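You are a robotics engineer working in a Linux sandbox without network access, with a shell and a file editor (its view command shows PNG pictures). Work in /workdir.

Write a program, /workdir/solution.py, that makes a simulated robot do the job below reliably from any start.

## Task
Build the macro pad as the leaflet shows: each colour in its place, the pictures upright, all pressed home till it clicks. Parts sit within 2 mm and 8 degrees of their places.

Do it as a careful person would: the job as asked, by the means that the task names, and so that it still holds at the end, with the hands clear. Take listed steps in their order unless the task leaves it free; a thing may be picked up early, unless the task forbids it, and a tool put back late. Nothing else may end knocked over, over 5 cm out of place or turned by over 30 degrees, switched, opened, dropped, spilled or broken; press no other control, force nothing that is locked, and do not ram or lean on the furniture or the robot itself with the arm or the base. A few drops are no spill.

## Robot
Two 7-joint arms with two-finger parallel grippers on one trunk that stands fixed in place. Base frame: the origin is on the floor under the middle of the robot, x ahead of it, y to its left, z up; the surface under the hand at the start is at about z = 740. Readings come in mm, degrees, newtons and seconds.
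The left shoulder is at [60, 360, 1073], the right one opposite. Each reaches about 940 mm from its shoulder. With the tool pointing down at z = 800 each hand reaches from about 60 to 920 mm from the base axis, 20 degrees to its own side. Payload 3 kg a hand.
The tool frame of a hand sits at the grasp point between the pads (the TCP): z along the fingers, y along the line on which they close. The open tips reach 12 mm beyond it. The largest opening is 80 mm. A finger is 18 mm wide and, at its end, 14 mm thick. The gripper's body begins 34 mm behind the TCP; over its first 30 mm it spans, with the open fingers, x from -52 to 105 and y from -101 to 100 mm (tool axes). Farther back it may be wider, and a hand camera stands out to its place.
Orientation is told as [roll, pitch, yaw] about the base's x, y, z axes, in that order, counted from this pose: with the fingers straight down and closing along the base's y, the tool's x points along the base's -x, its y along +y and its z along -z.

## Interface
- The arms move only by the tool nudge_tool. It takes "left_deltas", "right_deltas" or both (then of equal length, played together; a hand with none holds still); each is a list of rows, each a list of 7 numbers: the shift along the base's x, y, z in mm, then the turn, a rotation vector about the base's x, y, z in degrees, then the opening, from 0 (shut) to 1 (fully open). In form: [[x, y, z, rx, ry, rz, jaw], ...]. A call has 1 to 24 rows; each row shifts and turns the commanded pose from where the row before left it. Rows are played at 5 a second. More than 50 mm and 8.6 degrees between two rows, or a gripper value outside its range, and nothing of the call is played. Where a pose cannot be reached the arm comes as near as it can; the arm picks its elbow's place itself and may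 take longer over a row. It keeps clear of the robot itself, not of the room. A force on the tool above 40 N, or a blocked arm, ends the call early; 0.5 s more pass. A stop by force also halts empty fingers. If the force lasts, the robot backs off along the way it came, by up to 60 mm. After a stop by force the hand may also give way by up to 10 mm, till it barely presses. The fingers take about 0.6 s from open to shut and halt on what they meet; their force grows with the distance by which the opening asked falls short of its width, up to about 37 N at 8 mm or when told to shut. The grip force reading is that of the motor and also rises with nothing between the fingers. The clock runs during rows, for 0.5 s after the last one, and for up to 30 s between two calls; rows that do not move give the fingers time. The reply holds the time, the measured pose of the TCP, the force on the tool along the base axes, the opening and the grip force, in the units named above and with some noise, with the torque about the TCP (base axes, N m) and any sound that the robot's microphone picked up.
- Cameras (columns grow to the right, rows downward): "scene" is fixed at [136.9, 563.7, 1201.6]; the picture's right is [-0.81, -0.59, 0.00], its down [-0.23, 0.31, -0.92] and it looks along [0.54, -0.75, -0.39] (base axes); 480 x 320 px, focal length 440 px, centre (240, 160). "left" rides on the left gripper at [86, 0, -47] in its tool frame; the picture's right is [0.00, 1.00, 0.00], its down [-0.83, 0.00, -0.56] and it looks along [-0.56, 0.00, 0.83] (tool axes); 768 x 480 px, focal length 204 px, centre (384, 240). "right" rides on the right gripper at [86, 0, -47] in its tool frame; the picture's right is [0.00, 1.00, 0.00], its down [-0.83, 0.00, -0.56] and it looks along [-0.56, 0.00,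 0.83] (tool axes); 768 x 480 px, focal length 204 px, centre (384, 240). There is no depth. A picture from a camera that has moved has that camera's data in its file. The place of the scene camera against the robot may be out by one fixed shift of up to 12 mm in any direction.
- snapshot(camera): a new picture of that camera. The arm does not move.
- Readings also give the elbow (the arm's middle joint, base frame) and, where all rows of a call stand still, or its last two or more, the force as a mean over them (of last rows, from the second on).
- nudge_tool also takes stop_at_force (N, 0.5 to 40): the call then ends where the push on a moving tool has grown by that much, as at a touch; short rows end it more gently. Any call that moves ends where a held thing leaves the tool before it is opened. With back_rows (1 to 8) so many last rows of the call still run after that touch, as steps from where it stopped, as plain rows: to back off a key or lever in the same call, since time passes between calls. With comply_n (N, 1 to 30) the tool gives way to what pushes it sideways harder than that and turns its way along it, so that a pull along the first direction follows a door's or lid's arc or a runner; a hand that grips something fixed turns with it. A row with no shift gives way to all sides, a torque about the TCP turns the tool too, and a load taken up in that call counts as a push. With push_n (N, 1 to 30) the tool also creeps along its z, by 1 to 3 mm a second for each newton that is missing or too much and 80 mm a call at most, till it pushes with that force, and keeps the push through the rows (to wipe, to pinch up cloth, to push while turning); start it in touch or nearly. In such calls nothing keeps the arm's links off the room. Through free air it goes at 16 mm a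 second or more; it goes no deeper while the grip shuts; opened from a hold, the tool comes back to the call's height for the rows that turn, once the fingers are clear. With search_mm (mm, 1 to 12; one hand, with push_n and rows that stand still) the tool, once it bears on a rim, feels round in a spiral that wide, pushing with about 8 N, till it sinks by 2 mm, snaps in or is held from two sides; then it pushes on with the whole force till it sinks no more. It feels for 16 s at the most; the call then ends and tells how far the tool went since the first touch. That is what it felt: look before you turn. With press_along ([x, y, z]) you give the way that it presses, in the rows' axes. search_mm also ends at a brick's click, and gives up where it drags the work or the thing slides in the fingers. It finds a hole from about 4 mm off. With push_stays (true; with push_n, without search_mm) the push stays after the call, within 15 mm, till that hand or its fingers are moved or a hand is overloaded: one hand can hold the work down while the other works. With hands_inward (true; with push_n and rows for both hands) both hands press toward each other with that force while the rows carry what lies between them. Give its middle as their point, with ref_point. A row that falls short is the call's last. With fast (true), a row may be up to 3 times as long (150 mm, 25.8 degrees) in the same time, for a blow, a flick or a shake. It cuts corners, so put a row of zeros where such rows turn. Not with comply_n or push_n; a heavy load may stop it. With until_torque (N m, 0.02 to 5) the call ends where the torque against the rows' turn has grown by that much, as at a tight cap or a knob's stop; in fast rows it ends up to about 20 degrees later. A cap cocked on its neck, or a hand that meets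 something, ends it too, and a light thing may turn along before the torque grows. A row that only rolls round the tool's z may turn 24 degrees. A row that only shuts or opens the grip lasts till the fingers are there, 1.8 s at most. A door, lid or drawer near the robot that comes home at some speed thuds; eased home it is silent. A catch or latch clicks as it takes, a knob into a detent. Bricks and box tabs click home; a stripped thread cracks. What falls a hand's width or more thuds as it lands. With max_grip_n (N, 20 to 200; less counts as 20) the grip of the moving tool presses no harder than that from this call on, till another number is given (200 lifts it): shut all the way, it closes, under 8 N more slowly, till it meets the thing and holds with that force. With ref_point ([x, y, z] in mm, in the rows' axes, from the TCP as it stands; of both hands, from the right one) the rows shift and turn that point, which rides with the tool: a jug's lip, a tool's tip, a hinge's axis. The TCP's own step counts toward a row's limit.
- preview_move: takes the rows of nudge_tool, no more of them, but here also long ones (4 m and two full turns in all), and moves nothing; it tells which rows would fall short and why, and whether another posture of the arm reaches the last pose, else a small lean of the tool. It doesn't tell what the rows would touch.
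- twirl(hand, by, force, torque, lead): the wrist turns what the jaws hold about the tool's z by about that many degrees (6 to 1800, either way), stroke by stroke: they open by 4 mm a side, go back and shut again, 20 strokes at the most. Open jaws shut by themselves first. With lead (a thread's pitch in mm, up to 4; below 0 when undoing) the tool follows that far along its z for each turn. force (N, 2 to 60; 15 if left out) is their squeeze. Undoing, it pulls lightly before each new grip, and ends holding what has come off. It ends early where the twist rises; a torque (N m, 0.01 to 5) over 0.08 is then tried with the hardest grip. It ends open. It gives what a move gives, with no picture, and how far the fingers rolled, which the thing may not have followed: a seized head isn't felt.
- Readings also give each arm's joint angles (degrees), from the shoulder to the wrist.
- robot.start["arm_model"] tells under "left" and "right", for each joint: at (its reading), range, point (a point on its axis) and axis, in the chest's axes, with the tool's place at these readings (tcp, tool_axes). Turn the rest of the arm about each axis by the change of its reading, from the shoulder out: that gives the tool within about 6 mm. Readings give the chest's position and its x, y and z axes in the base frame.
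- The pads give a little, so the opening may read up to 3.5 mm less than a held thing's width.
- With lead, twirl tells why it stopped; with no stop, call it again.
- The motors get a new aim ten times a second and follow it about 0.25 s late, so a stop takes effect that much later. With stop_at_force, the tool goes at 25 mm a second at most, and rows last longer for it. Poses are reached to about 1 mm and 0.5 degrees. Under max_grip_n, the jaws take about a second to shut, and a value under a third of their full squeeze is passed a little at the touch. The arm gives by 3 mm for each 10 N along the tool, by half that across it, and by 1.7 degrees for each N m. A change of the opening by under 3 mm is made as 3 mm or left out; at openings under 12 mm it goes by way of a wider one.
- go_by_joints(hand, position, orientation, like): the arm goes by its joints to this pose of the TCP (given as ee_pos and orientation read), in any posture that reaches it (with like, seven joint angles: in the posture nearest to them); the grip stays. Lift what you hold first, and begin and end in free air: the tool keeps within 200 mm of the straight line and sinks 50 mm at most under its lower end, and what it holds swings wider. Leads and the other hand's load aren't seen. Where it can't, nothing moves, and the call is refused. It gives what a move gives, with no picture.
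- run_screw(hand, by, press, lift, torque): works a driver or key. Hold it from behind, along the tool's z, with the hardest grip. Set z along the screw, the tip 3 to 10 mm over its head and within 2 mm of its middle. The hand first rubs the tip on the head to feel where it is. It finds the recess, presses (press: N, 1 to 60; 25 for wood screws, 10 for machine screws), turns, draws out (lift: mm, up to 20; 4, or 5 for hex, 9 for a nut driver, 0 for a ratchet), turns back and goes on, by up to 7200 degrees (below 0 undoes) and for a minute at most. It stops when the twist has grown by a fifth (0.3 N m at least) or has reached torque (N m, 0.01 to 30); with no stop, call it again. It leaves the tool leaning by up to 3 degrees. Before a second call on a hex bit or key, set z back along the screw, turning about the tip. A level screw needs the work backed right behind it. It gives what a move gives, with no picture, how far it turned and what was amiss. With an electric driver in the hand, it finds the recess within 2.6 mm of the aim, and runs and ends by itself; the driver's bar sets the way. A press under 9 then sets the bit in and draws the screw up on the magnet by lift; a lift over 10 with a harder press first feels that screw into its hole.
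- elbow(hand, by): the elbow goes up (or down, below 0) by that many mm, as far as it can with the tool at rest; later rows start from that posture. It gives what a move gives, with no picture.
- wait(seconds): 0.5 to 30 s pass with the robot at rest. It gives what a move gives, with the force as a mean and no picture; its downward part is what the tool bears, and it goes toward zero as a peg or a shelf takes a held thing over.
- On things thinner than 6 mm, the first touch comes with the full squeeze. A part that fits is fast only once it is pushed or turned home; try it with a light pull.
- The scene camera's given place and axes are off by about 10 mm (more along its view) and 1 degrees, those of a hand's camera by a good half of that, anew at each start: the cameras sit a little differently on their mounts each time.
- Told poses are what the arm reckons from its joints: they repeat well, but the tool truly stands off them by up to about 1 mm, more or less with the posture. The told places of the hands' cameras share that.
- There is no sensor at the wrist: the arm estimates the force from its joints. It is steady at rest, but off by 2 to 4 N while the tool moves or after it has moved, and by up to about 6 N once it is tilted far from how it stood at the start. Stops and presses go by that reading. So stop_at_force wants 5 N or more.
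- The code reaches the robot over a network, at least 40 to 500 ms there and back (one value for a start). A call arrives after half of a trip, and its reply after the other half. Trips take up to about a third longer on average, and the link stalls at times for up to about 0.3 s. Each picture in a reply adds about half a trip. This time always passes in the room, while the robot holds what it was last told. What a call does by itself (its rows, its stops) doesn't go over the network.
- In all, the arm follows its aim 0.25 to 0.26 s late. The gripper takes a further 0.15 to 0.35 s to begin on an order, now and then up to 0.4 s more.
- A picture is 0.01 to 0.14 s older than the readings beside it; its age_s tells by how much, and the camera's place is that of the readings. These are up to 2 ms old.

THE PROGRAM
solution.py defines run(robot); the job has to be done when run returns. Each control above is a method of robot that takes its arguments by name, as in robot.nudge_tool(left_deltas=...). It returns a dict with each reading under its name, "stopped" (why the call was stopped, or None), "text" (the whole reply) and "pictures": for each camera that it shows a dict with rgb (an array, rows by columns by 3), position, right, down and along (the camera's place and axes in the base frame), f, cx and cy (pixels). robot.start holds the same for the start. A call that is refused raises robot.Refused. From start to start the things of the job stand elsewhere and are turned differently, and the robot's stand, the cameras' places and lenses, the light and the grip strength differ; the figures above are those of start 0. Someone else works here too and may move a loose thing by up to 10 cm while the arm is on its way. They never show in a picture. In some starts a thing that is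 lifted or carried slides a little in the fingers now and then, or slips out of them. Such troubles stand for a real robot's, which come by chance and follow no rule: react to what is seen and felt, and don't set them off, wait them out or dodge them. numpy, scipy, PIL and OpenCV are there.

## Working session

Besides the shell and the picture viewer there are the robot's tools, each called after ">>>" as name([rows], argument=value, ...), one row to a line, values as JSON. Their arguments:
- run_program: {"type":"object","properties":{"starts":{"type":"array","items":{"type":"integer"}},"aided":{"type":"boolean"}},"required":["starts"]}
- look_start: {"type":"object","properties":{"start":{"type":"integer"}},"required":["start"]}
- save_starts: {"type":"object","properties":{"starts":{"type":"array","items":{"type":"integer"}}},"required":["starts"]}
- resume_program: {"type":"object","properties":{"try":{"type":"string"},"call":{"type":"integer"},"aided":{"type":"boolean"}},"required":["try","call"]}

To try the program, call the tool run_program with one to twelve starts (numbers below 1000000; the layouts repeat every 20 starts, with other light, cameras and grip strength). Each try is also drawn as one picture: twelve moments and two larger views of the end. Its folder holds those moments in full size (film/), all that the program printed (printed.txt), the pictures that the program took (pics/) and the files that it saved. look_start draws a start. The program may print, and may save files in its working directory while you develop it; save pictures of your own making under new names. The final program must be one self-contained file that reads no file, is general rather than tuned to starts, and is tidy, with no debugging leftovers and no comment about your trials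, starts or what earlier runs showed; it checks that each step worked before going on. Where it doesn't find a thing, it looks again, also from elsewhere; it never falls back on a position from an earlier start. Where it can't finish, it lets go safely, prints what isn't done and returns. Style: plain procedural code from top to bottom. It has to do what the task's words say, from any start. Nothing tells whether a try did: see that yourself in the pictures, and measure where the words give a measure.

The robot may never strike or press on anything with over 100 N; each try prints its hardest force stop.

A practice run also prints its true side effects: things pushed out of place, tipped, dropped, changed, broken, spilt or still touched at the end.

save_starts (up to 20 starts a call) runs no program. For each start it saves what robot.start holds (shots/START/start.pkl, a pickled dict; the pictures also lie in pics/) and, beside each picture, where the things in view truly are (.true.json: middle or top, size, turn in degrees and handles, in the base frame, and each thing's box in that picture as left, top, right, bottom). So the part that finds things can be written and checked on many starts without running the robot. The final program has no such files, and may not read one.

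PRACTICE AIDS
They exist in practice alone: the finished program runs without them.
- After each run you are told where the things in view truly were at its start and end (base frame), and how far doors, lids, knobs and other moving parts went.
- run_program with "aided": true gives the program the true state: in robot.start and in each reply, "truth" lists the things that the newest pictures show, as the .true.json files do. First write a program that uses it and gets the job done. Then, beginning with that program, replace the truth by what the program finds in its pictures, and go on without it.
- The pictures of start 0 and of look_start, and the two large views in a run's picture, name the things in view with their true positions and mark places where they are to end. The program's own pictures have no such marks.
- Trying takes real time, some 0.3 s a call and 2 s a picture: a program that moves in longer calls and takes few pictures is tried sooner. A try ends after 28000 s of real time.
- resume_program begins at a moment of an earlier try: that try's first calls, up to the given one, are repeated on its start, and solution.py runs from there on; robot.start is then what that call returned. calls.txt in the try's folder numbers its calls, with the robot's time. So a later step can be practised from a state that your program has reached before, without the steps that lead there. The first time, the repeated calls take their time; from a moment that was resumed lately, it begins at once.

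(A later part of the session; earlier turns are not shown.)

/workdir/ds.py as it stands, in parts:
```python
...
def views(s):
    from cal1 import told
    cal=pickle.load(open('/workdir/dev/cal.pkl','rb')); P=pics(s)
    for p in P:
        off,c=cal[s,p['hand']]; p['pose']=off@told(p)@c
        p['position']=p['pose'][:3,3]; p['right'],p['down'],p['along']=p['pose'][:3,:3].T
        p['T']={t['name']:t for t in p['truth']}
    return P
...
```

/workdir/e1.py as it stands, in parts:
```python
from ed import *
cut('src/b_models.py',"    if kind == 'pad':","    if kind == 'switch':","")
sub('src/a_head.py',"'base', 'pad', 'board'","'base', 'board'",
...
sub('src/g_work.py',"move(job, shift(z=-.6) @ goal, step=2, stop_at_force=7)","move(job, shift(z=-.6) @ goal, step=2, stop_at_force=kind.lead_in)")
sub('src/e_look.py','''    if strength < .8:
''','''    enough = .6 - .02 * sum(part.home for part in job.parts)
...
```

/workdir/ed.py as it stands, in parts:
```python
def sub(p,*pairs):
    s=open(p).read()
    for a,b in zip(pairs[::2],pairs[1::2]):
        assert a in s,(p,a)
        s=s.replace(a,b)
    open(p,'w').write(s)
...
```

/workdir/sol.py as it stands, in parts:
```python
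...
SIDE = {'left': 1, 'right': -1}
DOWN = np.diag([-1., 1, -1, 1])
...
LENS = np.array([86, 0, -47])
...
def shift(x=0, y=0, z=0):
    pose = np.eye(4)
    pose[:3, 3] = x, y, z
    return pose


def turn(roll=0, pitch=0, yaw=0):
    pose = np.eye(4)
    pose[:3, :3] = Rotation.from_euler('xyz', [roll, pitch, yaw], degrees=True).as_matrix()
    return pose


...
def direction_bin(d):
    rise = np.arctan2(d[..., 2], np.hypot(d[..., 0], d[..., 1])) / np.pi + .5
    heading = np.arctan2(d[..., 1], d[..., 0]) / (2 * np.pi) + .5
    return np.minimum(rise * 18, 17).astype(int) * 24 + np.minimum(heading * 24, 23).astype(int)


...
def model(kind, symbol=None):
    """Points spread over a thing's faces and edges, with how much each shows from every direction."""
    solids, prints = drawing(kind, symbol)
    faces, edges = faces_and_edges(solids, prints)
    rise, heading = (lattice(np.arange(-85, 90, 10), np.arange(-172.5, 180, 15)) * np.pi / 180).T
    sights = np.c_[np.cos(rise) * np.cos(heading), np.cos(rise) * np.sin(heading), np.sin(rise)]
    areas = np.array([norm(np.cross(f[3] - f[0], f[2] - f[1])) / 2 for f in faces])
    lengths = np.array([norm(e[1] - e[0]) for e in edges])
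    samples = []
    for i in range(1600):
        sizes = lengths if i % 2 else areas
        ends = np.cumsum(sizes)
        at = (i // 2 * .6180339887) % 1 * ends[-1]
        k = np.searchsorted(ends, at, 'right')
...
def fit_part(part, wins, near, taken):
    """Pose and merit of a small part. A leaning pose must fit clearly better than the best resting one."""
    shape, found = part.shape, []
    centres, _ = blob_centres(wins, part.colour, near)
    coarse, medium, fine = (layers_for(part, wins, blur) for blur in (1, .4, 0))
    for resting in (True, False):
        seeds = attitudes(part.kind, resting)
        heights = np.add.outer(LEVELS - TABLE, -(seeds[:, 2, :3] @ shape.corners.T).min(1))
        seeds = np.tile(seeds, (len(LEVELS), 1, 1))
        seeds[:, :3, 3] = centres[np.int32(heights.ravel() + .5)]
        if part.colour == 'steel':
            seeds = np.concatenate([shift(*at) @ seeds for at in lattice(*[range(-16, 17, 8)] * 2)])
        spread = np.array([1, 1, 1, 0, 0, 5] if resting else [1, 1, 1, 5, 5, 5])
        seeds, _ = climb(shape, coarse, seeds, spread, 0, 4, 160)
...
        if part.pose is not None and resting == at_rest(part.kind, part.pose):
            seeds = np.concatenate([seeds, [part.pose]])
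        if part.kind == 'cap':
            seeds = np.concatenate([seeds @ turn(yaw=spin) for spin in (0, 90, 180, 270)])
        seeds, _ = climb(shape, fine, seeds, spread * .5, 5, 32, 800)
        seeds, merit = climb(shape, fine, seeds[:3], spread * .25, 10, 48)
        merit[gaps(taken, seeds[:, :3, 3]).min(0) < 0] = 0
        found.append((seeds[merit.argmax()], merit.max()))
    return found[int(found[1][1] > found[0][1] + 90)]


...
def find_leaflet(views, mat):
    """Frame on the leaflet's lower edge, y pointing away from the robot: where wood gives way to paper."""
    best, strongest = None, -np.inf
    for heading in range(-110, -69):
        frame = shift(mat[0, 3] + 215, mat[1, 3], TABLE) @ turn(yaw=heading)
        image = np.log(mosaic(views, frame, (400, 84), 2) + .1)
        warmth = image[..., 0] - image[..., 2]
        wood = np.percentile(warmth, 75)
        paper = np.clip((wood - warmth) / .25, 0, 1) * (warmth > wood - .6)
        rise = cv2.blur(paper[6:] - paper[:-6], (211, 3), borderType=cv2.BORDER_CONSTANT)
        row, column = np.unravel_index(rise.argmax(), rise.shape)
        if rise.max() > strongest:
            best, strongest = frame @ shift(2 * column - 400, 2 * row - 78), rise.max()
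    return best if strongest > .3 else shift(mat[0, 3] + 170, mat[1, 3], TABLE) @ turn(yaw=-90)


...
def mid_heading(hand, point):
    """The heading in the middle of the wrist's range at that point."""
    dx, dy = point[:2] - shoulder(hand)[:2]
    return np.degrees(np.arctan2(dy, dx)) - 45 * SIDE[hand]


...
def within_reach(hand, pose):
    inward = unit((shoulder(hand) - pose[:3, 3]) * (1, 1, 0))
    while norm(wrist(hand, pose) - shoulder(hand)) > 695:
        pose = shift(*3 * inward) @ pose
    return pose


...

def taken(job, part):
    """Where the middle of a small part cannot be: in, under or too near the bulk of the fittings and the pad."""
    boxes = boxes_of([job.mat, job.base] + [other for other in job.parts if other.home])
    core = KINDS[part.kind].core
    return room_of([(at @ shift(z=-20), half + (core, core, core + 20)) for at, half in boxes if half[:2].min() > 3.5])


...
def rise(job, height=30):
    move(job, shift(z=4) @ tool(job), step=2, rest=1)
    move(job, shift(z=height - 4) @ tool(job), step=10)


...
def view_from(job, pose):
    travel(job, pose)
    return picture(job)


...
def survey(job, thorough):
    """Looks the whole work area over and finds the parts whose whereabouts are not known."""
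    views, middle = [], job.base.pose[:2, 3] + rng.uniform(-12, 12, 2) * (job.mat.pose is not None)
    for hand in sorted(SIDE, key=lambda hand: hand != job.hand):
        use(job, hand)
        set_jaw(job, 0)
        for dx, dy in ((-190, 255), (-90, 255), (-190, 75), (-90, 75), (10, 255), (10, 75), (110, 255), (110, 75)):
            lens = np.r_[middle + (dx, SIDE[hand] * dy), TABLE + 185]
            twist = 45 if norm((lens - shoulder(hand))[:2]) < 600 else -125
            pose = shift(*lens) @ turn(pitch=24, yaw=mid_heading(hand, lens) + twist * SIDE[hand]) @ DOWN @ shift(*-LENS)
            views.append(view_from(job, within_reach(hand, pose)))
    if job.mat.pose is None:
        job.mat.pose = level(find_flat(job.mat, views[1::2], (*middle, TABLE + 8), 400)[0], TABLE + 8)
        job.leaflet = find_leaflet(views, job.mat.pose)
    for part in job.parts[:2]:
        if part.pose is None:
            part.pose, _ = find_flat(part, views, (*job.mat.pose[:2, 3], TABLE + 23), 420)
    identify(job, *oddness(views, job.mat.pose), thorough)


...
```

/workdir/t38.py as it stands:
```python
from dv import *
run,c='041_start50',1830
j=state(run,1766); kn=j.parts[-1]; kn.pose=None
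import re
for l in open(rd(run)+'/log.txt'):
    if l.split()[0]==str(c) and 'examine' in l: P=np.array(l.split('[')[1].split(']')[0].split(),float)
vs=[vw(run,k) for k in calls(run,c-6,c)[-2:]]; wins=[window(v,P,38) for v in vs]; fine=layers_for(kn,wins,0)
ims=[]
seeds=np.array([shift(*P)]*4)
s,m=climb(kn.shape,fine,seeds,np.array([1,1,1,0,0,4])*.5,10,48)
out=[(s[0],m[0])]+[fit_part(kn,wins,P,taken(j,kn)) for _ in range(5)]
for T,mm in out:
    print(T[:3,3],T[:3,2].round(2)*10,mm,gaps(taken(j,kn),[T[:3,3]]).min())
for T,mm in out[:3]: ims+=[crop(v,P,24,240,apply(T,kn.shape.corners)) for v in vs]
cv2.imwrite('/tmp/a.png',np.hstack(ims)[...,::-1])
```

```bash
cd /workdir && python3 - <<'E'
from ed import *
sub('src/b_models.py','''    rise = np.arctan2(d[..., 2], np.hypot(d[..., 0], d[..., 1])) / np.pi + .5''','''    slope = np.arctan2(d[..., 2], np.hypot(d[..., 0], d[..., 1])) / np.pi + .5''',
'np.minimum(rise * 18, 17)','np.minimum(slope * 18, 17)',
'''    rise, heading = (lattice''','''    slope, heading = (lattice''',
'np.c_[np.cos(rise) * np.cos(heading), np.cos(rise) * np.sin(heading), np.sin(rise)]','np.c_[np.cos(slope) * np.cos(heading), np.cos(slope) * np.sin(heading), np.sin(slope)]')
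sub('src/c_fit.py','''        rise = cv2.blur(paper[6:] - paper[:-6], (211, 3), borderType=cv2.BORDER_CONSTANT)
        row, column = np.unravel_index(rise.argmax(), rise.shape)
        if rise.max() > strongest:
            best, strongest = frame @ shift(2 * column - 400, 2 * row - 78), rise.max()''','''        edge = cv2.blur(paper[6:] - paper[:-6], (211, 3), borderType=cv2.BORDER_CONSTANT)
        row, column = np.unravel_index(edge.argmax(), edge.shape)
        if edge.max() > strongest:
            best, strongest = frame @ shift(2 * column - 400, 2 * row - 78), edge.max()''',
'''        if part.colour == 'steel':
''','''        if part.colour == 'steel':  # Its colour hardly tells where its middle is.
''')
sub('src/d_hand.py','def taken(job, part):','def occupied(job, part):')
sub('src/e_look.py','taken(job, part)','occupied(job, part)',
'''            pose = shift(*lens) @ turn(pitch=24, yaw=mid_heading(hand, lens) + twist * SIDE[hand]) @ DOWN @ shift(*-LENS)
            views.append(view_from(job, within_reach(hand, pose)))''','''            attitude = turn(pitch=24, yaw=mid_heading(hand, lens) + twist * SIDE[hand]) @ DOWN
            views.append(view_from(job, within_reach(hand, shift(*lens) @ attitude @ shift(*-LENS))))''')
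for f in ('t35.py','t36.py','t38.py'): sub(f,'taken(','occupied(')
E
sh build.sh; awk 'length>120{print FILENAME":"FNR": "length}' src/*.py; sed -n '/^def fit_part/,/^def fit_flat/p' sol.py; export OMP_NUM_THREADS=1; python3 t36.py knob 4; grep -n "OMP\|thread" sol.py
```

```text
def fit_part(part, wins, near, taken):
    """Pose and merit of a small part. A leaning pose must fit clearly better than the best resting one."""
    shape, found = part.shape, []
    centres, _ = blob_centres(wins, part.colour, near)
    coarse, medium, fine = (layers_for(part, wins, blur) for blur in (1, .4, 0))
    for resting in (True, False):
        seeds = attitudes(part.kind, resting)
        heights = np.add.outer(LEVELS - TABLE, -(seeds[:, 2, :3] @ shape.corners.T).min(1))
        seeds = np.tile(seeds, (len(LEVELS), 1, 1))
        seeds[:, :3, 3] = centres[np.int32(heights.ravel() + .5)]
        if part.colour == 'steel':  # Its colour hardly tells where its middle is.
            seeds = np.concatenate([shift(*at) @ seeds for at in lattice(*[range(-16, 17, 8)] * 2)])
        spread = np.array([1, 1, 1, 0, 0, 5] if resting else [1, 1, 1, 5, 5, 5])
        seeds, _ = climb(shape, coarse, seeds, spread, 0, 4, 160)
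        seeds, _ = climb(shape, coarse, leaders(seeds, 24, taken), spread * 1.5, 4, 16, 300)
        seeds, _ = climb(shape, medium, leaders(seeds, 5, taken), spread * .8, 6, 24, 500)
        seeds = leaders(seeds, 1, taken)
        if part.pose is not None and resting == at_rest(part.kind, part.pose):
            seeds = np.concatenate([seeds, [part.pose]])
        if part.kind == 'cap':
            seeds = np.concatenate([seeds @ turn(yaw=spin) for spin in (0, 90, 180, 270)])
        seeds, _ = climb(shape, fine, seeds, spread * .5, 5, 32, 800)
        seeds, merit = climb(shape, fine, seeds[:3], spread * .25, 10, 48)
        merit[gaps(taken, seeds[:, :3, 3]).min(0) < 0] = 0
        found.append((seeds[merit.argmax()], merit.max()))
    return found[int(found[1][1] > found[0][1] + 90)]


def fit_flat(thing, views, guesses, lean=0):
10
041_start57 1377 volume knob old m 191 t 0 new m 188 t 0 true t 0 d [ 0.1  0.1 -2.7]
[-22.   -4.9   1.    3.6   9. ]
```

```bash
cd /workdir && ls && sh build.sh && wc -l sol.py && cat solution.py && cat build.sh
```

```text
L
__pycache__
base1.py
build.sh
cal0.py
cal1.py
crop.py
dev
dev.py
ds.py
dv.py
e1.py
ed.py
lib0.py
mv0.py
ov.py
pics
resume.txt
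runs
shots
show_truth.py
sol.py
sol_v1.py
solution.py
src
start0
t1.py
t10.py
t11.py
t12.py
t13.py
t14.py
t15.py
t16.py
t17.py
t18.py
t19.py
t2.py
t20.py
t21.py
t22.py
t23.py
t24.py
t25.py
t26.py
t27.py
t28.py
t29.py
t3.py
t30.py
t31.py
t32.py
t33.py
t34.py
t35.py
t36.py
t37.py
t38.py
t4.py
t5.py
t6.py
t7.py
t8.py
t9.py
vis.py
wrapper.py
1454 sol.py
import sys
sys.path.insert(0,'/workdir')
from dev import run
cat /workdir/src/[a-z]_*.py > /workdir/sol.py
```

```bash
cd /workdir && sed -n 1,520p sol.py
```

```text
"""Builds the macro pad: board, plate, switches, keycaps and knob, each pressed home.

The hand cameras are first calibrated on the ring printed on the pad's base. Things are then located
by fitting small solid models to pairs of pictures. Each part goes through one loop: look at it, then
press it home if it sits on its place, carry it there if it can be taken squarely, or else turn it
over on a free patch of the table.

Lengths are in mm, angles in degrees and forces in N. Poses are 4 x 4 matrices in the robot's base frame.
"""
from contextlib import suppress
from functools import lru_cache
from itertools import product
from types import SimpleNamespace

import cv2
import numpy as np
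from numpy.linalg import inv, lstsq, norm
from scipy.ndimage import gaussian_filter, maximum_filter
from scipy.optimize import least_squares, linear_sum_assignment
from scipy.spatial.transform import Rotation

# The leaflet's plan in the pad's frame (x toward the knob, y to the top of the pictures): place, switch,
# keycap and picture. This order leaves the most room for the fingers between the keys.
PLAN = [((14, 15), 'blue', 'white', 'bell'), ((14, -15), 'purple', 'black', 'flash'),
        ((-16, 15), 'yellow', 'teal', 'camera'), ((-16, -15), 'white', 'pink', 'heart'),
        ((-46, 15), 'red', 'orange', 'play'), ((-46, -15), 'green', 'red', 'microphone')]
KNOB_AT = (46, 0)
POSTS = [(-64, 21), (-64, -21), (65, 12), (65, -12)]
TABLE = 740
TABLE_EDGE = 250

# Colours as multiples of the grey of the mat that the kit lies on.
PALETTE = {
    'red': (1.03, .4, .36), 'yellow': (1.26, 1.01, .34), 'blue': (.37, .52, .87), 'green': (.45, .8, .49),
    'white': (1.25, 1.2, 1.14), 'purple': (.69, .47, .86), 'orange': (1.25, .67, .29), 'teal': (.32, .75, .73),
    'pink': (1.12, .68, .8), 'black': (.33, .33, .33), 'steel': (1.55, 1.52, 1.54), 'brass': (1.4, 1.07, .42),
    'slate': (.5, .49, .57), 'laminate': (.37, .67, .47), 'grey': (1, 1, 1), 'dim': (.55, .55, .55),
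    'wood': (1.34, 1.13, .86), 'paper': (1.2, 1.15, 1.1),
}
SYMBOLS = {
    'play': [(-2.9, 4.4), (-2.9, -4.4), (4.4, 0)],
    'camera': [(-5.1, 2.3), (-5.1, -2.3), (-4.5, -2.9), (1.3, -2.9), (1.9, -2.3), (1.9, -.5), (5.3, -3),
               (5.3, 3), (1.9, .5), (1.9, 2.3), (1.3, 2.9), (-4.5, 2.9)],
    'bell': [(0, 4.6), (-1.8, 3.8), (-2.6, 1.6), (-4.5, -2.6), (-.6, -2.6), (-1.1, -3.7), (0, -4.7),
             (1.1, -3.7), (.6, -2.6), (4.5, -2.6), (2.6, 1.6), (1.8, 3.8)],
    'microphone': [(0, 5.1), (-1.4, 4.5), (-2, 3.1), (-2, .1), (-.7, -1.6), (-.7, -3.9), (-3.1, -3.9),
                   (-3.1, -5.4), (3.1, -5.4), (3.1, -3.9), (.7, -3.9), (.7, -1.6), (2, .1), (2, 3.1), (1.4, 4.5)],
    'heart': [(0, 2.9), (-1.2, 4), (-3, 4.1), (-4.6, 2.7), (-4.5, .6), (0, -4.7), (4.5, .6), (4.6, 2.7),
              (3, 4.1), (1.2, 4)],
    'flash': [(1.9, 5.68), (-4.03, -.9), (-.66, -.87), (-1.9, -5.68), (4.03, 1.17), (.66, 1.13)],
}

# Per kind of part. rests: tilts at which it lies still. spins: turns about its axis at which it can be
# gripped. same: turns that leave it unchanged. width, waist: size and height of the gripped faces.
# depths: how far the finger tips may pass the waist. top: height of the face that is pressed.
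# proud: how far it stands above its place before it clicks; the board only rests on the posts.
# lead_in: the force that it may take to slide into place. core: its middle's least gap to what it lies on.
KINDS = {
    'board': SimpleNamespace(rests=(0,), spins=(0, 180), same=(0,), width=58, waist=-.8,
                             depths=(2.3, 1.5), top=0, proud=0, lead_in=9),
    'plate': SimpleNamespace(rests=(0,), spins=(0, 180), same=(0,), width=58, waist=-2,
                             depths=(3.3, 2.3, 1, -.3), top=0, proud=1.3, lead_in=9),
    'switch': SimpleNamespace(rests=(0, 31, 74, 98, 124, 140), spins=range(0, 360, 90), same=range(0, 360, 90),
                              width=15, waist=1.5, depths=(4, 2.6, 1.5), top=9, proud=1.3, lead_in=7, core=-.5),
    'cap': SimpleNamespace(rests=(0, 92, 112, 180), spins=range(0, 360, 90), same=(0,), width=18, waist=-2.5,
                           depths=(4, 2.5, 1.5, .7, 0), top=5.5, proud=1.2, lead_in=7, core=2),
    'knob': SimpleNamespace(rests=(0, 85, 180), spins=range(0, 360, 30), same=range(0, 360, 30), width=22,
                            waist=2, depths=(4, 2.5, 1, 0), top=8.5, proud=1.2, lead_in=16, core=5),
}
FLAT = ('mat', 'base', 'board', 'plate')
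LEVELS = TABLE + np.array([0, 8, 15, 23, 31, 38, 48])

SIDE = {'left': 1, 'right': -1}
DOWN = np.diag([-1., 1, -1, 1])
RIGHTS_ITSELF = 40
TIP = 12
LENS = np.array([86, 0, -47])
GRIP = 20
LOOKOUTS = (600, 40), (570, 160), (560, -100), (500, 0)
rng = np.random.default_rng(0)


# ---------------------------------------------------------------- geometry

def shift(x=0, y=0, z=0):
    pose = np.eye(4)
    pose[:3, 3] = x, y, z
    return pose


def turn(roll=0, pitch=0, yaw=0):
    pose = np.eye(4)
    pose[:3, :3] = Rotation.from_euler('xyz', [roll, pitch, yaw], degrees=True).as_matrix()
    return pose


def nudged(poses, steps):
    """The poses, each shifted by steps[:3] and turned about its origin by the rotation vector steps[3:]."""
    out = np.broadcast_to(poses, steps.shape[:-1] + (4, 4)).copy()
    turns = Rotation.from_rotvec(steps[..., 3:].reshape(-1, 3), degrees=True).as_matrix()
    out[..., :3, :3] = turns.reshape(steps.shape[:-1] + (3, 3)) @ out[..., :3, :3]
    out[..., :3, 3] += steps[..., :3]
    return out


def apply(pose, points):
    return np.asarray(points, float) @ pose[:3, :3].T + pose[:3, 3]


def unit(vectors):
    return vectors / np.maximum(norm(vectors, axis=-1, keepdims=True), 1e-9)


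def lattice(*axes):
    return np.array(list(product(*axes)), float)


def tilt_of(poses):
    return np.degrees(np.arccos(np.clip(poses[..., 2, 2], -1, 1)))


def heading_of(pose):
    return np.degrees(np.arctan2(-pose[0, 1], pose[1, 1]))


def level(pose, height):
    return shift(*pose[:2, 3], height) @ turn(yaw=heading_of(pose))


def distance(a, b):
    return norm(a[:3, 3] - b[:3, 3])


def angle(a, b):
    return np.degrees(np.arccos(np.clip(((a[:3, :3] * b[:3, :3]).sum() - 1) / 2, -1, 1)))


# ---------------------------------------------------------------- models of the things

def polygon(radius, sides=4, at=(0, 0), stretch=(0, 0)):
    a = (np.arange(sides) + .5) * 2 * np.pi / sides
    ring = np.c_[np.cos(a), np.sin(a)]
    return ring * radius / np.cos(np.pi / sides) + np.sign(ring) * stretch + at


def solid(profile, sides=4, at=(0, 0), stretch=(0, 0)):
    """A stack of polygons; the profile lists (radius, height, colour of the band that follows)."""
    return SimpleNamespace(profile=profile, sides=sides, at=at, stretch=stretch)


def slab(length, width, low, high, colour, at=(0, 0), sides=4):
    r = min(length, width) / 2
    return solid([(0, low, colour), (r, low, colour), (r, high, colour), (0, high, None)],
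                 sides, at, (length / 2 - r, width / 2 - r))


def drawing(kind, symbol=None):
    """Solids and printed outlines of a thing. Flat things have their origin on top, parts in the middle."""
    keys = [key[0] for key in PLAN]
    post_holes = [(polygon(2.7, 12, at), 0, 'dim') for at in POSTS]
    if kind == 'mat':
        strips = [slab(122, 22, 0, 7, 'dim', (178, y)) for y in (22, 68)]
        rails = [slab(8, 40, 0, 13, 'dim', at) for at in product((-225, -165), (-52, 46))]
        return [slab(570, 220, -8, 0, 'grey')] + strips + rails, []
    if kind == 'base':
        body = solid([(0, -12, 'slate'), (35, -12, 'slate'), (35, -1.2, 'slate'), (33.8, 0, 'slate'), (0, 0, None)],
                     stretch=(41, 0))
        posts = [slab(d, d, 0, z, 'brass', at, 6) for at in POSTS for d, z in ((8.6, 4), (4.4, 12))]
        return [body] + posts, [(polygon(13.2, 24, KNOB_AT), 0, 'orange'), (polygon(9.9, 24, KNOB_AT), 0, 'slate')]
    if kind == 'board':
        encoder = [slab(12, 12, 0, 6.5, 'steel', KNOB_AT), slab(6, 6, 6.5, 24.4, 'steel', KNOB_AT, 10)]
        prints = [(polygon(r, 4, at), 0, ink) for at in keys for r, ink in ((7.3, 'white'), (6.7, 'laminate'))]
        return [slab(140, 58, -1.6, 0, 'laminate')] + encoder, prints + post_holes
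    if kind == 'plate':
        holes = [(polygon(7.05, 4, at), 0, 'dim') for at in keys + [KNOB_AT]]
        return [slab(140, 58, -1.5, 0, 'brass')], holes + post_holes
    if kind == 'switch':
        housing = solid([(0, -6, 'black'), (6, -6, 'black'), (6.95, -3.6, 'black'), (6.95, -1.1, 'body'),
                         (7.7, -1.1, 'body'), (7.25, 3.2, 'body'), (5.7, 5.5, 'body'), (3.3, 5.5, 'black'),
                         (0, 5.5, None)])
        pin = solid([(0, -9, 'black'), (1, -9, 'black'), (1.9, -8, 'black'), (1.9, -6, None)], 10)
        return [housing, pin, slab(4, 1.2, 5.5, 9, 'body'), slab(1.2, 4, 5.5, 9, 'body')], []
    if kind == 'cap':
        shell = solid([(0, 0, 'body'), (2.3, 0, 'body'), (2.3, -3.5, 'body'), (8, -3.5, 'body'), (8, -5.5, 'body'),
                       (8.9, -5.5, 'body'), (8.8, .9, 'body'), (7, 5.5, 'body'), (0, 5.5, None)])
        return [shell], [(SYMBOLS[symbol], 5.5, 'black' if symbol in ('heart', 'bell') else 'white')]
    return [solid([(0, 0, 'black'), (3.2, 0, 'black'), (3.2, -8.5, 'body'), (10.7, -8.5, 'knurl'),
                   (10.7, 4.6, 'body'), (11, 4.6, 'body'), (10.6, 8.5, 'body'), (0, 8.5, None)], 24)], []


def rings_of(body):
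    return [np.c_[polygon(r, body.sides, body.at, body.stretch), np.full(body.sides, z)] for r, z, _ in body.profile]


def inside(solids, points):
    hit = np.zeros(points.shape[:-1], bool)
    for body in solids:
        outline = np.array([band[:2] for band in body.profile], float)
        outline = np.vstack([(0, outline[0, 1]), outline, (0, outline[-1, 1])])
        low = outline[:, 1].min() - .2
        section = np.zeros((int(np.ptp(outline[:, 1]) * 10) + 6, int(outline[:, 0].max() * 10) + 4), np.uint8)
        cv2.fillPoly(section, [np.round((outline - (0, low)) * 10).astype(np.int32)], 1)
        x, y = (np.abs(points[..., i] - body.at[i]) - body.stretch[i] for i in (0, 1))
        radius = np.maximum(x, y) if body.sides == 4 else np.hypot(x, y)
        hit |= section[np.clip((points[..., 2] - low) * 10 + .5, 0, section.shape[0] - 1).astype(int),
                       np.clip(radius * 10 + .5, 0, section.shape[1] - 1).astype(int)] > 0
    return hit


def faces_and_edges(solids, prints):
    faces, edges = [], []
    for body in solids:
        rings, below = rings_of(body), None
        for a, b, (_, _, colour) in zip(rings, rings[1:], body.profile):
            a2, b2 = np.roll(a, -1, 0), np.roll(b, -1, 0)
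            normal = unit(np.cross(b2 - a, b - a2))
            for k in range(body.sides):
                faces.append((a[k], a2[k], b[k], b2[k], normal[k], colour))
                edges.append((a[k], b[k], normal[k], normal[k - 1], .3 * (colour == 'knurl')))
                if below:
                    edges.append((a[k], a2[k], normal[k], below[0][k], colour != below[1]))
            below = normal, colour
    up = np.array([0, 0, 1.])
    for outline, z, _ in prints:
        ring = np.c_[outline, np.full(len(outline), z)]
        edges += [(a, b, up, up, 1) for a, b in zip(ring, np.roll(ring, -1, 0))]
    return faces, [edge for edge in edges if edge[4] or edge[2] @ edge[3] < .999]


def direction_bin(d):
    slope = np.arctan2(d[..., 2], np.hypot(d[..., 0], d[..., 1])) / np.pi + .5
    heading = np.arctan2(d[..., 1], d[..., 0]) / (2 * np.pi) + .5
    return np.minimum(slope * 18, 17).astype(int) * 24 + np.minimum(heading * 24, 23).astype(int)


@lru_cache(None)
def model(kind, symbol=None):
    """Points spread over a thing's faces and edges, with how much each shows from every direction."""
    solids, prints = drawing(kind, symbol)
    faces, edges = faces_and_edges(solids, prints)
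    slope, heading = (lattice(np.arange(-85, 90, 10), np.arange(-172.5, 180, 15)) * np.pi / 180).T
    sights = np.c_[np.cos(slope) * np.cos(heading), np.cos(slope) * np.sin(heading), np.sin(slope)]
    areas = np.array([norm(np.cross(f[3] - f[0], f[2] - f[1])) / 2 for f in faces])
    lengths = np.array([norm(e[1] - e[0]) for e in edges])
    samples = []
    for i in range(1600):
        sizes = lengths if i % 2 else areas
        ends = np.cumsum(sizes)
        at = (i // 2 * .6180339887) % 1 * ends[-1]
        k = np.searchsorted(ends, at, 'right')
        u = (ends[k] - at) / sizes[k]
        if i % 2:
            a, b, n1, n2, marked = edges[k]
            facing = (sights @ n1 > 0) * 1 + (sights @ n2 > 0)
            strength = np.choose(facing, [0, 1, max(marked, .5 * (n1 @ n2 < .95))])
            weight = 2.5 * ends[-1] * strength * norm(np.cross(sights, unit(b - a)), axis=1)
            samples.append((a + u * (b - a), unit(n1 + n2), unit(b - a), None, weight))
            continue
        a, a2, b, b2, normal, colour = faces[k]
        w1, w2 = norm(a2 - a), norm(b2 - b)
        v = u if abs(w1 - w2) < 1e-6 else (np.sqrt(w1 ** 2 + u * (w2 ** 2 - w1 ** 2)) - w1) / (w2 - w1)
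        across = (i // 2 * .7548776662) % 1
        point = (1 - v) * (a + across * (a2 - a)) + v * (b + across * (b2 - b))
        weight = ends[-1] * np.maximum(sights @ normal, 0) * (kind not in FLAT)
        for outline, z, ink in prints:
            if abs(point[2] - z) < .01 and cv2.pointPolygonTest(np.float32(outline), tuple(point[:2]), False) > 0:
                colour, weight = ink, 3 * weight
        samples.append((point, normal, np.zeros(3), colour, weight))
    points, normals, tangents, colours, weights = zip(*samples)
    points, weights = np.float32(points), np.float32(weights).T.copy()
    for reach in (0, .4, .8, 1.5, 2.5, 4, 6, 8, 11):
        weights[inside(solids, np.float32(points + .15 * np.array(normals) + reach * sights[:, None]))] = 0
    names = sorted(set(colours) - {None})
    corners = [np.vstack(rings_of(body)) for body in solids]
    return SimpleNamespace(points=points, tangents=np.float32(tangents), weights=weights, colours=names,
                           layers=np.array([8 + names.index(c) if c else -1 for c in colours]),
                           corners=np.unique(np.vstack(corners).round(3), axis=0),
                           boxes=[(shift(*(c.max(0) + c.min(0)) / 2), np.ptp(c, axis=0) / 2) for c in corners])


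def new_thing(name, kind, colour=None, symbol=None, place=(0, 0, 0)):
    return SimpleNamespace(name=name, kind=kind, colour=colour, symbol=symbol, shape=model(kind, symbol),
                           place=shift(*place), pose=None, stock=None, home=False, legible=symbol != 'flash')


def list_parts():
    """The parts in the leaflet's order, each with its place in the pad's frame."""
    parts = [new_thing('circuit board', 'board', place=(0, 0, 5.6)),
             new_thing('switch plate', 'plate', place=(0, 0, 10.8))]
    parts += [new_thing(f'{colour} switch', 'switch', colour, place=(*at, 12)) for at, colour, _, _ in PLAN]
    parts += [new_thing(f'{colour} {symbol} keycap', 'cap', colour, symbol, (*at, 22.5))
              for at, _, colour, symbol in PLAN]
    return parts + [new_thing('volume knob', 'knob', 'steel', place=(*KNOB_AT, 25.5))]


# ---------------------------------------------------------------- fitting models to pictures

def project(view, points):
    q = (np.asarray(points) - view.pose[:3, 3]) @ view.pose[:3, :3]
    return q[..., :2] / np.maximum(q[..., 2:], 1) * view.focal + view.centre


def colour_bin(rgb):
    r, g, b = np.moveaxis(np.log(np.maximum(rgb, 0) + .06), -1, 0)
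    cell = np.stack([(r - g) / .04 + 32, (b - g) / .04 + 40, (r + g + b) / .36 + 22])
    return np.ravel_multi_index(cell.astype(int), (70, 64, 30), mode='clip')


def colour_density(bins):
    counts = np.bincount(bins.ravel(), minlength=70 * 64 * 30).reshape(70, 64, 30)
    return gaussian_filter(np.float32(counts / bins.size), .8, truncate=3).ravel()


@lru_cache(None)
def paint_density(colour):
    """How a paint can look, given changes of saturation, of light and the warm shade near the table."""
    n, paint = 60000, np.log(PALETTE[colour])
    logs = paint + (paint - paint.mean()) * rng.normal(0, .2, (n, 1)) + rng.normal(0, .25, (n, 1))
    logs -= rng.exponential(1, (n, 1)) * (.19, .22, .27)
    return colour_density(colour_bin(np.exp(logs) + rng.normal(0, .01, (n, 3))))


def window(view, centre, radius):
    """The part of a view that shows a ball around centre, with its edges in eight directions."""
    uv = project(view, centre + radius * unit(lattice(*[(-1, 0, 1)] * 3)))
    size = np.array(view.image.shape[1::-1])
    u0, v0 = np.clip(uv.min(0), 0, size - 8).astype(int)
    u1, v1 = np.clip(uv.max(0), (u0 + 8, v0 + 8), size).astype(int)
    rgb = view.image[v0:v1, u0:u1]
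    logs = cv2.GaussianBlur(np.log(rgb + .15), (0, 0), .5)
    du, dv = cv2.Scharr(logs, -1, 1, 0) / 32, cv2.Scharr(logs, -1, 0, 1) / 32
    edges, noise = [], .015 ** 2
    for a in np.float32(np.arange(8) * np.pi / 8):
        across = ((dv * np.cos(a) - du * np.sin(a)) ** 2).mean(2)
        along = ((du * np.cos(a) + dv * np.sin(a)) ** 2).mean(2)
        edges.append(np.log((across + noise) / (1.5 * along + noise)).clip(0) / 2 - .25)
    lens = np.array([[view.focal, 0, view.centre[0] - u0 + 1], [0, view.focal, view.centre[1] - v0 + 1], [0, 0, 1]])
    bins = colour_bin(rgb)
    return SimpleNamespace(eye=view.pose[:3, 3], matrix=lens @ inv(view.pose)[:3], edges=edges, bins=bins,
                           usual=colour_density(bins)[bins] + 2e-5, vivid=np.clip(5 * np.ptp(logs, axis=2) - 3.3, 0, 1),
                           scale=view.focal / max((centre - view.pose[:3, 3]) @ view.pose[:3, 2], 40))


def evidence(win, colour):
    """Per pixel, the log odds that it shows this paint. Steel mirrors a lot, so only vivid colours rule it out."""
    odds = np.log(.85 * paint_density(colour)[win.bins] / win.usual + .15)
    return np.float32(odds.clip(0, 1) - .7 * win.vivid if colour == 'steel' else odds.clip(None, 1.5))


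def layers_for(thing, wins, blur):
    """Each window with its edge and colour evidence, blurred by so many mm and stacked into one image."""
    colours = [thing.colour if c in ('body', 'knurl') else c for c in thing.shape.colours]
    stacks = []
    for win in wins:
        layers = win.edges + [evidence(win, c) for c in colours]
        if blur:
            size = 2 * int(blur * win.scale * .7 + .5) + 1
            layers[:8] = [cv2.dilate(a, np.ones((size, size))) for a in layers[:8]]
            layers = [cv2.GaussianBlur(a, (0, 0), blur * win.scale) for a in layers]
        stacks.append((win, np.vstack([np.pad(a, 1) for a in layers])))
    return stacks


def merits(shape, stacks, seeds, poses, count):
    """How well the pictures support each of poses[i], all near seeds[i], judged by count model points."""
    points, total = shape.points[:count], 0
    homogeneous = np.float32(np.c_[points, np.ones(count)].T)
    for win, stack in stacks:
        eye = np.float32(np.einsum('sji,sj->si', seeds[:, :3, :3], win.eye - seeds[:, :3, 3]))
        weight = shape.weights[direction_bin(eye[:, None] - points), np.arange(count)]
        camera = np.float32(win.matrix @ seeds)
        q, t = camera @ homogeneous, camera[:, :, :3] @ shape.tangents[:count].T
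        slant = np.arctan2(t[:, 1] * q[:, 2] - q[:, 1] * t[:, 2], t[:, 0] * q[:, 2] - q[:, 0] * t[:, 2])
        layer = np.where(shape.layers[:count] < 0, np.round(slant * (8 / np.pi)) % 8, shape.layers[:count])
        q = np.float32(win.matrix @ poses) @ homogeneous
        depth, height = np.maximum(q[:, :, 2], 1), win.bins.shape[0] + 2
        u = q[:, :, 0] / depth
        v = np.clip(q[:, :, 1] / depth, 0, height - 1) + np.float32(layer * height)[:, None]
        found = cv2.remap(stack, u.reshape(-1, count), v.reshape(-1, count), cv2.INTER_LINEAR).reshape(u.shape)
        total = total + (found @ weight[:, :, None])[..., 0]
    sunk = TABLE - 1 - poses[..., 2, 3] - (poses[..., 2, :3] @ shape.corners.T).min(-1)
    overturned = np.clip(.5 - poses[..., 2, 2], 0, None)
    return total * 2 / count / len(stacks) - 30 * sunk.clip(0) - 35 * overturned


def climb(shape, stacks, seeds, spread, rounds, tries, count=1600):
    """Improves all seeds at once by random search with a self-adapting spread; returns the best first."""
    cover = np.tile(np.diag(np.square(spread) + 1e-12), (len(seeds), 1, 1))
    share = np.log(tries // 4 + .5) - np.log(np.arange(1, tries // 4 + 1))
    share /= share.sum()
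    for _ in range(rounds):
        steps = rng.normal(size=(len(seeds), tries // 2, 6)) @ np.linalg.cholesky(cover).transpose(0, 2, 1)
        steps = np.concatenate([steps, -steps], 1)
        order = np.argsort(-merits(shape, stacks, seeds, nudged(seeds[:, None], steps), count), 1)
        best = np.take_along_axis(steps, order[:, :tries // 4, None], 1)
        seeds = nudged(seeds, share @ best)
        cover = .4 * cover + .6 * np.einsum('k,ski,skj->sij', share, best, best)
    merit = merits(shape, stacks, seeds, seeds[:, None], count)[:, 0]
    order = np.argsort(-merit)
    return seeds[order], merit[order]


@lru_cache(None)
def attitudes(kind, resting):
    """Orientations to start from: those in which a part lies on a level surface, or all."""
    period = {'switch': 90, 'cap': 360, 'knob': 1}[kind]
    if resting:
        return np.array([turn(yaw=heading) @ turn(pitch=tilt) @ turn(yaw=spin) for tilt in KINDS[kind].rests
                         for heading in range(0, 360 if tilt % 180 else period, 10)
                         for spin in range(0, period if tilt % 180 else 1, 90)])
    rings = [(tilt, round(20 * np.sin(np.radians(tilt)))) for tilt in range(18, 180, 18)]
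    return np.array([turn(yaw=360 * k / n) @ turn(pitch=tilt) @ turn(yaw=spin)
                     for tilt, n in rings for k in range(n) for spin in range(0, period, 18)])


def settled(kind, tilts):
    """The tilts at which a part comes to rest when it is set down at these."""
    rests = np.array(KINDS[kind].rests)
    return rests[np.abs(np.subtract.outer(tilts, rests)).argmin(-1)]


def at_rest(kind, pose):
    return abs(settled(kind, tilt_of(pose)) - tilt_of(pose)) < 1


def leaders(poses, n, taken):
    """The first n distinct poses of each band of tilt; those within the room that is taken come last."""
    bands = {}
    poses = poses[np.argsort(gaps(taken, poses[:, :3, 3]).min(0) < 0, kind='stable')]
    for pose, band in zip(poses, np.digitize(tilt_of(poses), (15, 52, 86, 105, 132))):
        rivals = bands.setdefault(band, [])
        if len(rivals) < n and all(distance(pose, r) > 2 or angle(pose, r) > 14 for r in rivals):
            rivals.append(pose)
    return np.concatenate(list(bands.values()))


def blob_centres(wins, colour, near):
    """For each height over the table, where near that spot the colour shows most; and how strongly."""
    steps = np.arange(-16, 17)
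    grid = lattice(TABLE + np.arange(64), near[0] + steps, near[1] + steps, [1])[:, (1, 2, 0, 3)].reshape(64, -1, 4)
    total = 0
    for win in wins:
        blob = cv2.GaussianBlur(evidence(win, colour).clip(0), (0, 0), 5 * win.scale)
        q = grid @ win.matrix.T
        total = total + cv2.remap(blob, np.float32(q[..., :2] / q[..., 2:] - 1), None, cv2.INTER_LINEAR)
    return grid[np.arange(len(grid)), total.argmax(1), :3], total.max() / len(wins)


def fit_part(part, wins, near, taken):
    """Pose and merit of a small part. A leaning pose must fit clearly better than the best resting one."""
    shape, found = part.shape, []
    centres, _ = blob_centres(wins, part.colour, near)
    coarse, medium, fine = (layers_for(part, wins, blur) for blur in (1, .4, 0))
    for resting in (True, False):
        seeds = attitudes(part.kind, resting)
        heights = np.add.outer(LEVELS - TABLE, -(seeds[:, 2, :3] @ shape.corners.T).min(1))
        seeds = np.tile(seeds, (len(LEVELS), 1, 1))
        seeds[:, :3, 3] = centres[np.int32(heights.ravel() + .5)]
        if part.colour == 'steel':  # Its colour hardly tells where its middle is.
            seeds = np.concatenate([shift(*at) @ seeds for at in lattice(*[range(-16, 17, 8)] * 2)])
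        spread = np.array([1, 1, 1, 0, 0, 5] if resting else [1, 1, 1, 5, 5, 5])
        seeds, _ = climb(shape, coarse, seeds, spread, 0, 4, 160)
        seeds, _ = climb(shape, coarse, leaders(seeds, 24, taken), spread * 1.5, 4, 16, 300)
        seeds, _ = climb(shape, medium, leaders(seeds, 5, taken), spread * .8, 6, 24, 500)
        seeds = leaders(seeds, 1, taken)
        if part.pose is not None and resting == at_rest(part.kind, part.pose):
            seeds = np.concatenate([seeds, [part.pose]])
        if part.kind == 'cap':
            seeds = np.concatenate([seeds @ turn(yaw=spin) for spin in (0, 90, 180, 270)])
        seeds, _ = climb(shape, fine, seeds, spread * .5, 5, 32, 800)
        seeds, merit = climb(shape, fine, seeds[:3], spread * .25, 10, 48)
        merit[gaps(taken, seeds[:, :3, 3]).min(0) < 0] = 0
        found.append((seeds[merit.argmax()], merit.max()))
    return found[int(found[1][1] > found[0][1] + 90)]


def fit_flat(thing, views, guesses, lean=0):
    """Pose of a flat thing within some mm of one of the guesses, and the mean strength of its edges there."""
    radius = norm(thing.shape.corners, axis=1).max()
    wins = [window(view, guesses[0][:3, 3], 1.2 * radius) for view in views]
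    spread = np.array([1, 1, 1, lean, lean, 75 / radius])
    seeds = np.concatenate([nudged(guess, rng.normal(size=(6, 6)) * spread * 1.5) for guess in guesses])
    for blur, keep in ((1.5, None), (.6, 12), (0, 3)):
        stacks = layers_for(thing, wins, blur)
        seeds, merit = climb(thing.shape, stacks, seeds[:keep], spread * (blur + .25), 10, 24)
    for _, stack in stacks:
        stack.fill(1)
    return seeds[0], merit[0] / max(merits(thing.shape, stacks, seeds[:1], seeds[:1, None], 1600)[0, 0], 1)


def fit_loose_flat(part, views, before):
    """The same for a board or plate that may have fallen, and so may lie elsewhere, reversed or aslant."""
    fits = [fit_flat(part, views, [level(before, before[2, 3])])]
    if fits[0][1] < 1.1:
        fits.append(find_flat(part, views, before[:3, 3], 190))
        starts = [pose @ turn(yaw=yaw) for pose in (before, fits[1][0]) for yaw in (0, 180)]
        slants = [start @ turn(roll, pitch) for start in starts for roll, pitch in lattice((-12, 0, 12), (-7, 0, 7))]
        pose, strength = fit_flat(part, views, [fit_flat(part, views, slants, 1.5)[0]], 1.5)
        fits.append((pose, .9 * strength))
    return max(fits, key=lambda fit: fit[1])


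def flash_vote(view, pose):
    """About 1 if the flash stands as in pose and -1 if on its head: its waist is a little off its middle."""
    x, y = np.meshgrid(np.arange(-56, 57) / 8, np.arange(-56, 57) / 8)
    outline = np.float32(SYMBOLS['flash'])
    depth = np.reshape([cv2.pointPolygonTest(outline, point, True) for point in zip(x.flat, y.flat)], x.shape)
    ink = gaussian_filter(np.clip(depth * 8 + .5, 0, 1), 2.4)
    even, odd = (ink + ink[::-1, ::-1]) / 2, (ink - ink[::-1, ::-1]) / 2
    dy, dx = np.gradient(even, 1 / 8)
    near = np.maximum(depth, depth[::-1, ::-1]) > -1.2
    plane = np.c_[x[near], y[near], np.ones(near.sum())]
    blurs = np.transpose([term[near] for term in (*np.gradient(dx), np.gradient(dy)[0], even * (1 - even))])
    terms = np.c_[even[near], odd[near], dx[near, None] * plane, dy[near, None] * plane, plane, blurs]
    grey, warp = view.image.mean(2), np.diag([1, 1, KINDS['cap'].top])
    for _ in range(8):
        uv = np.float32(project(view, apply(pose, plane @ warp.T)))
        fit, misfit = lstsq(terms, cv2.remap(grey, uv[None], None, cv2.INTER_CUBIC)[0], rcond=None)[:2]
        if fit[0] < .1:
            return 0
```

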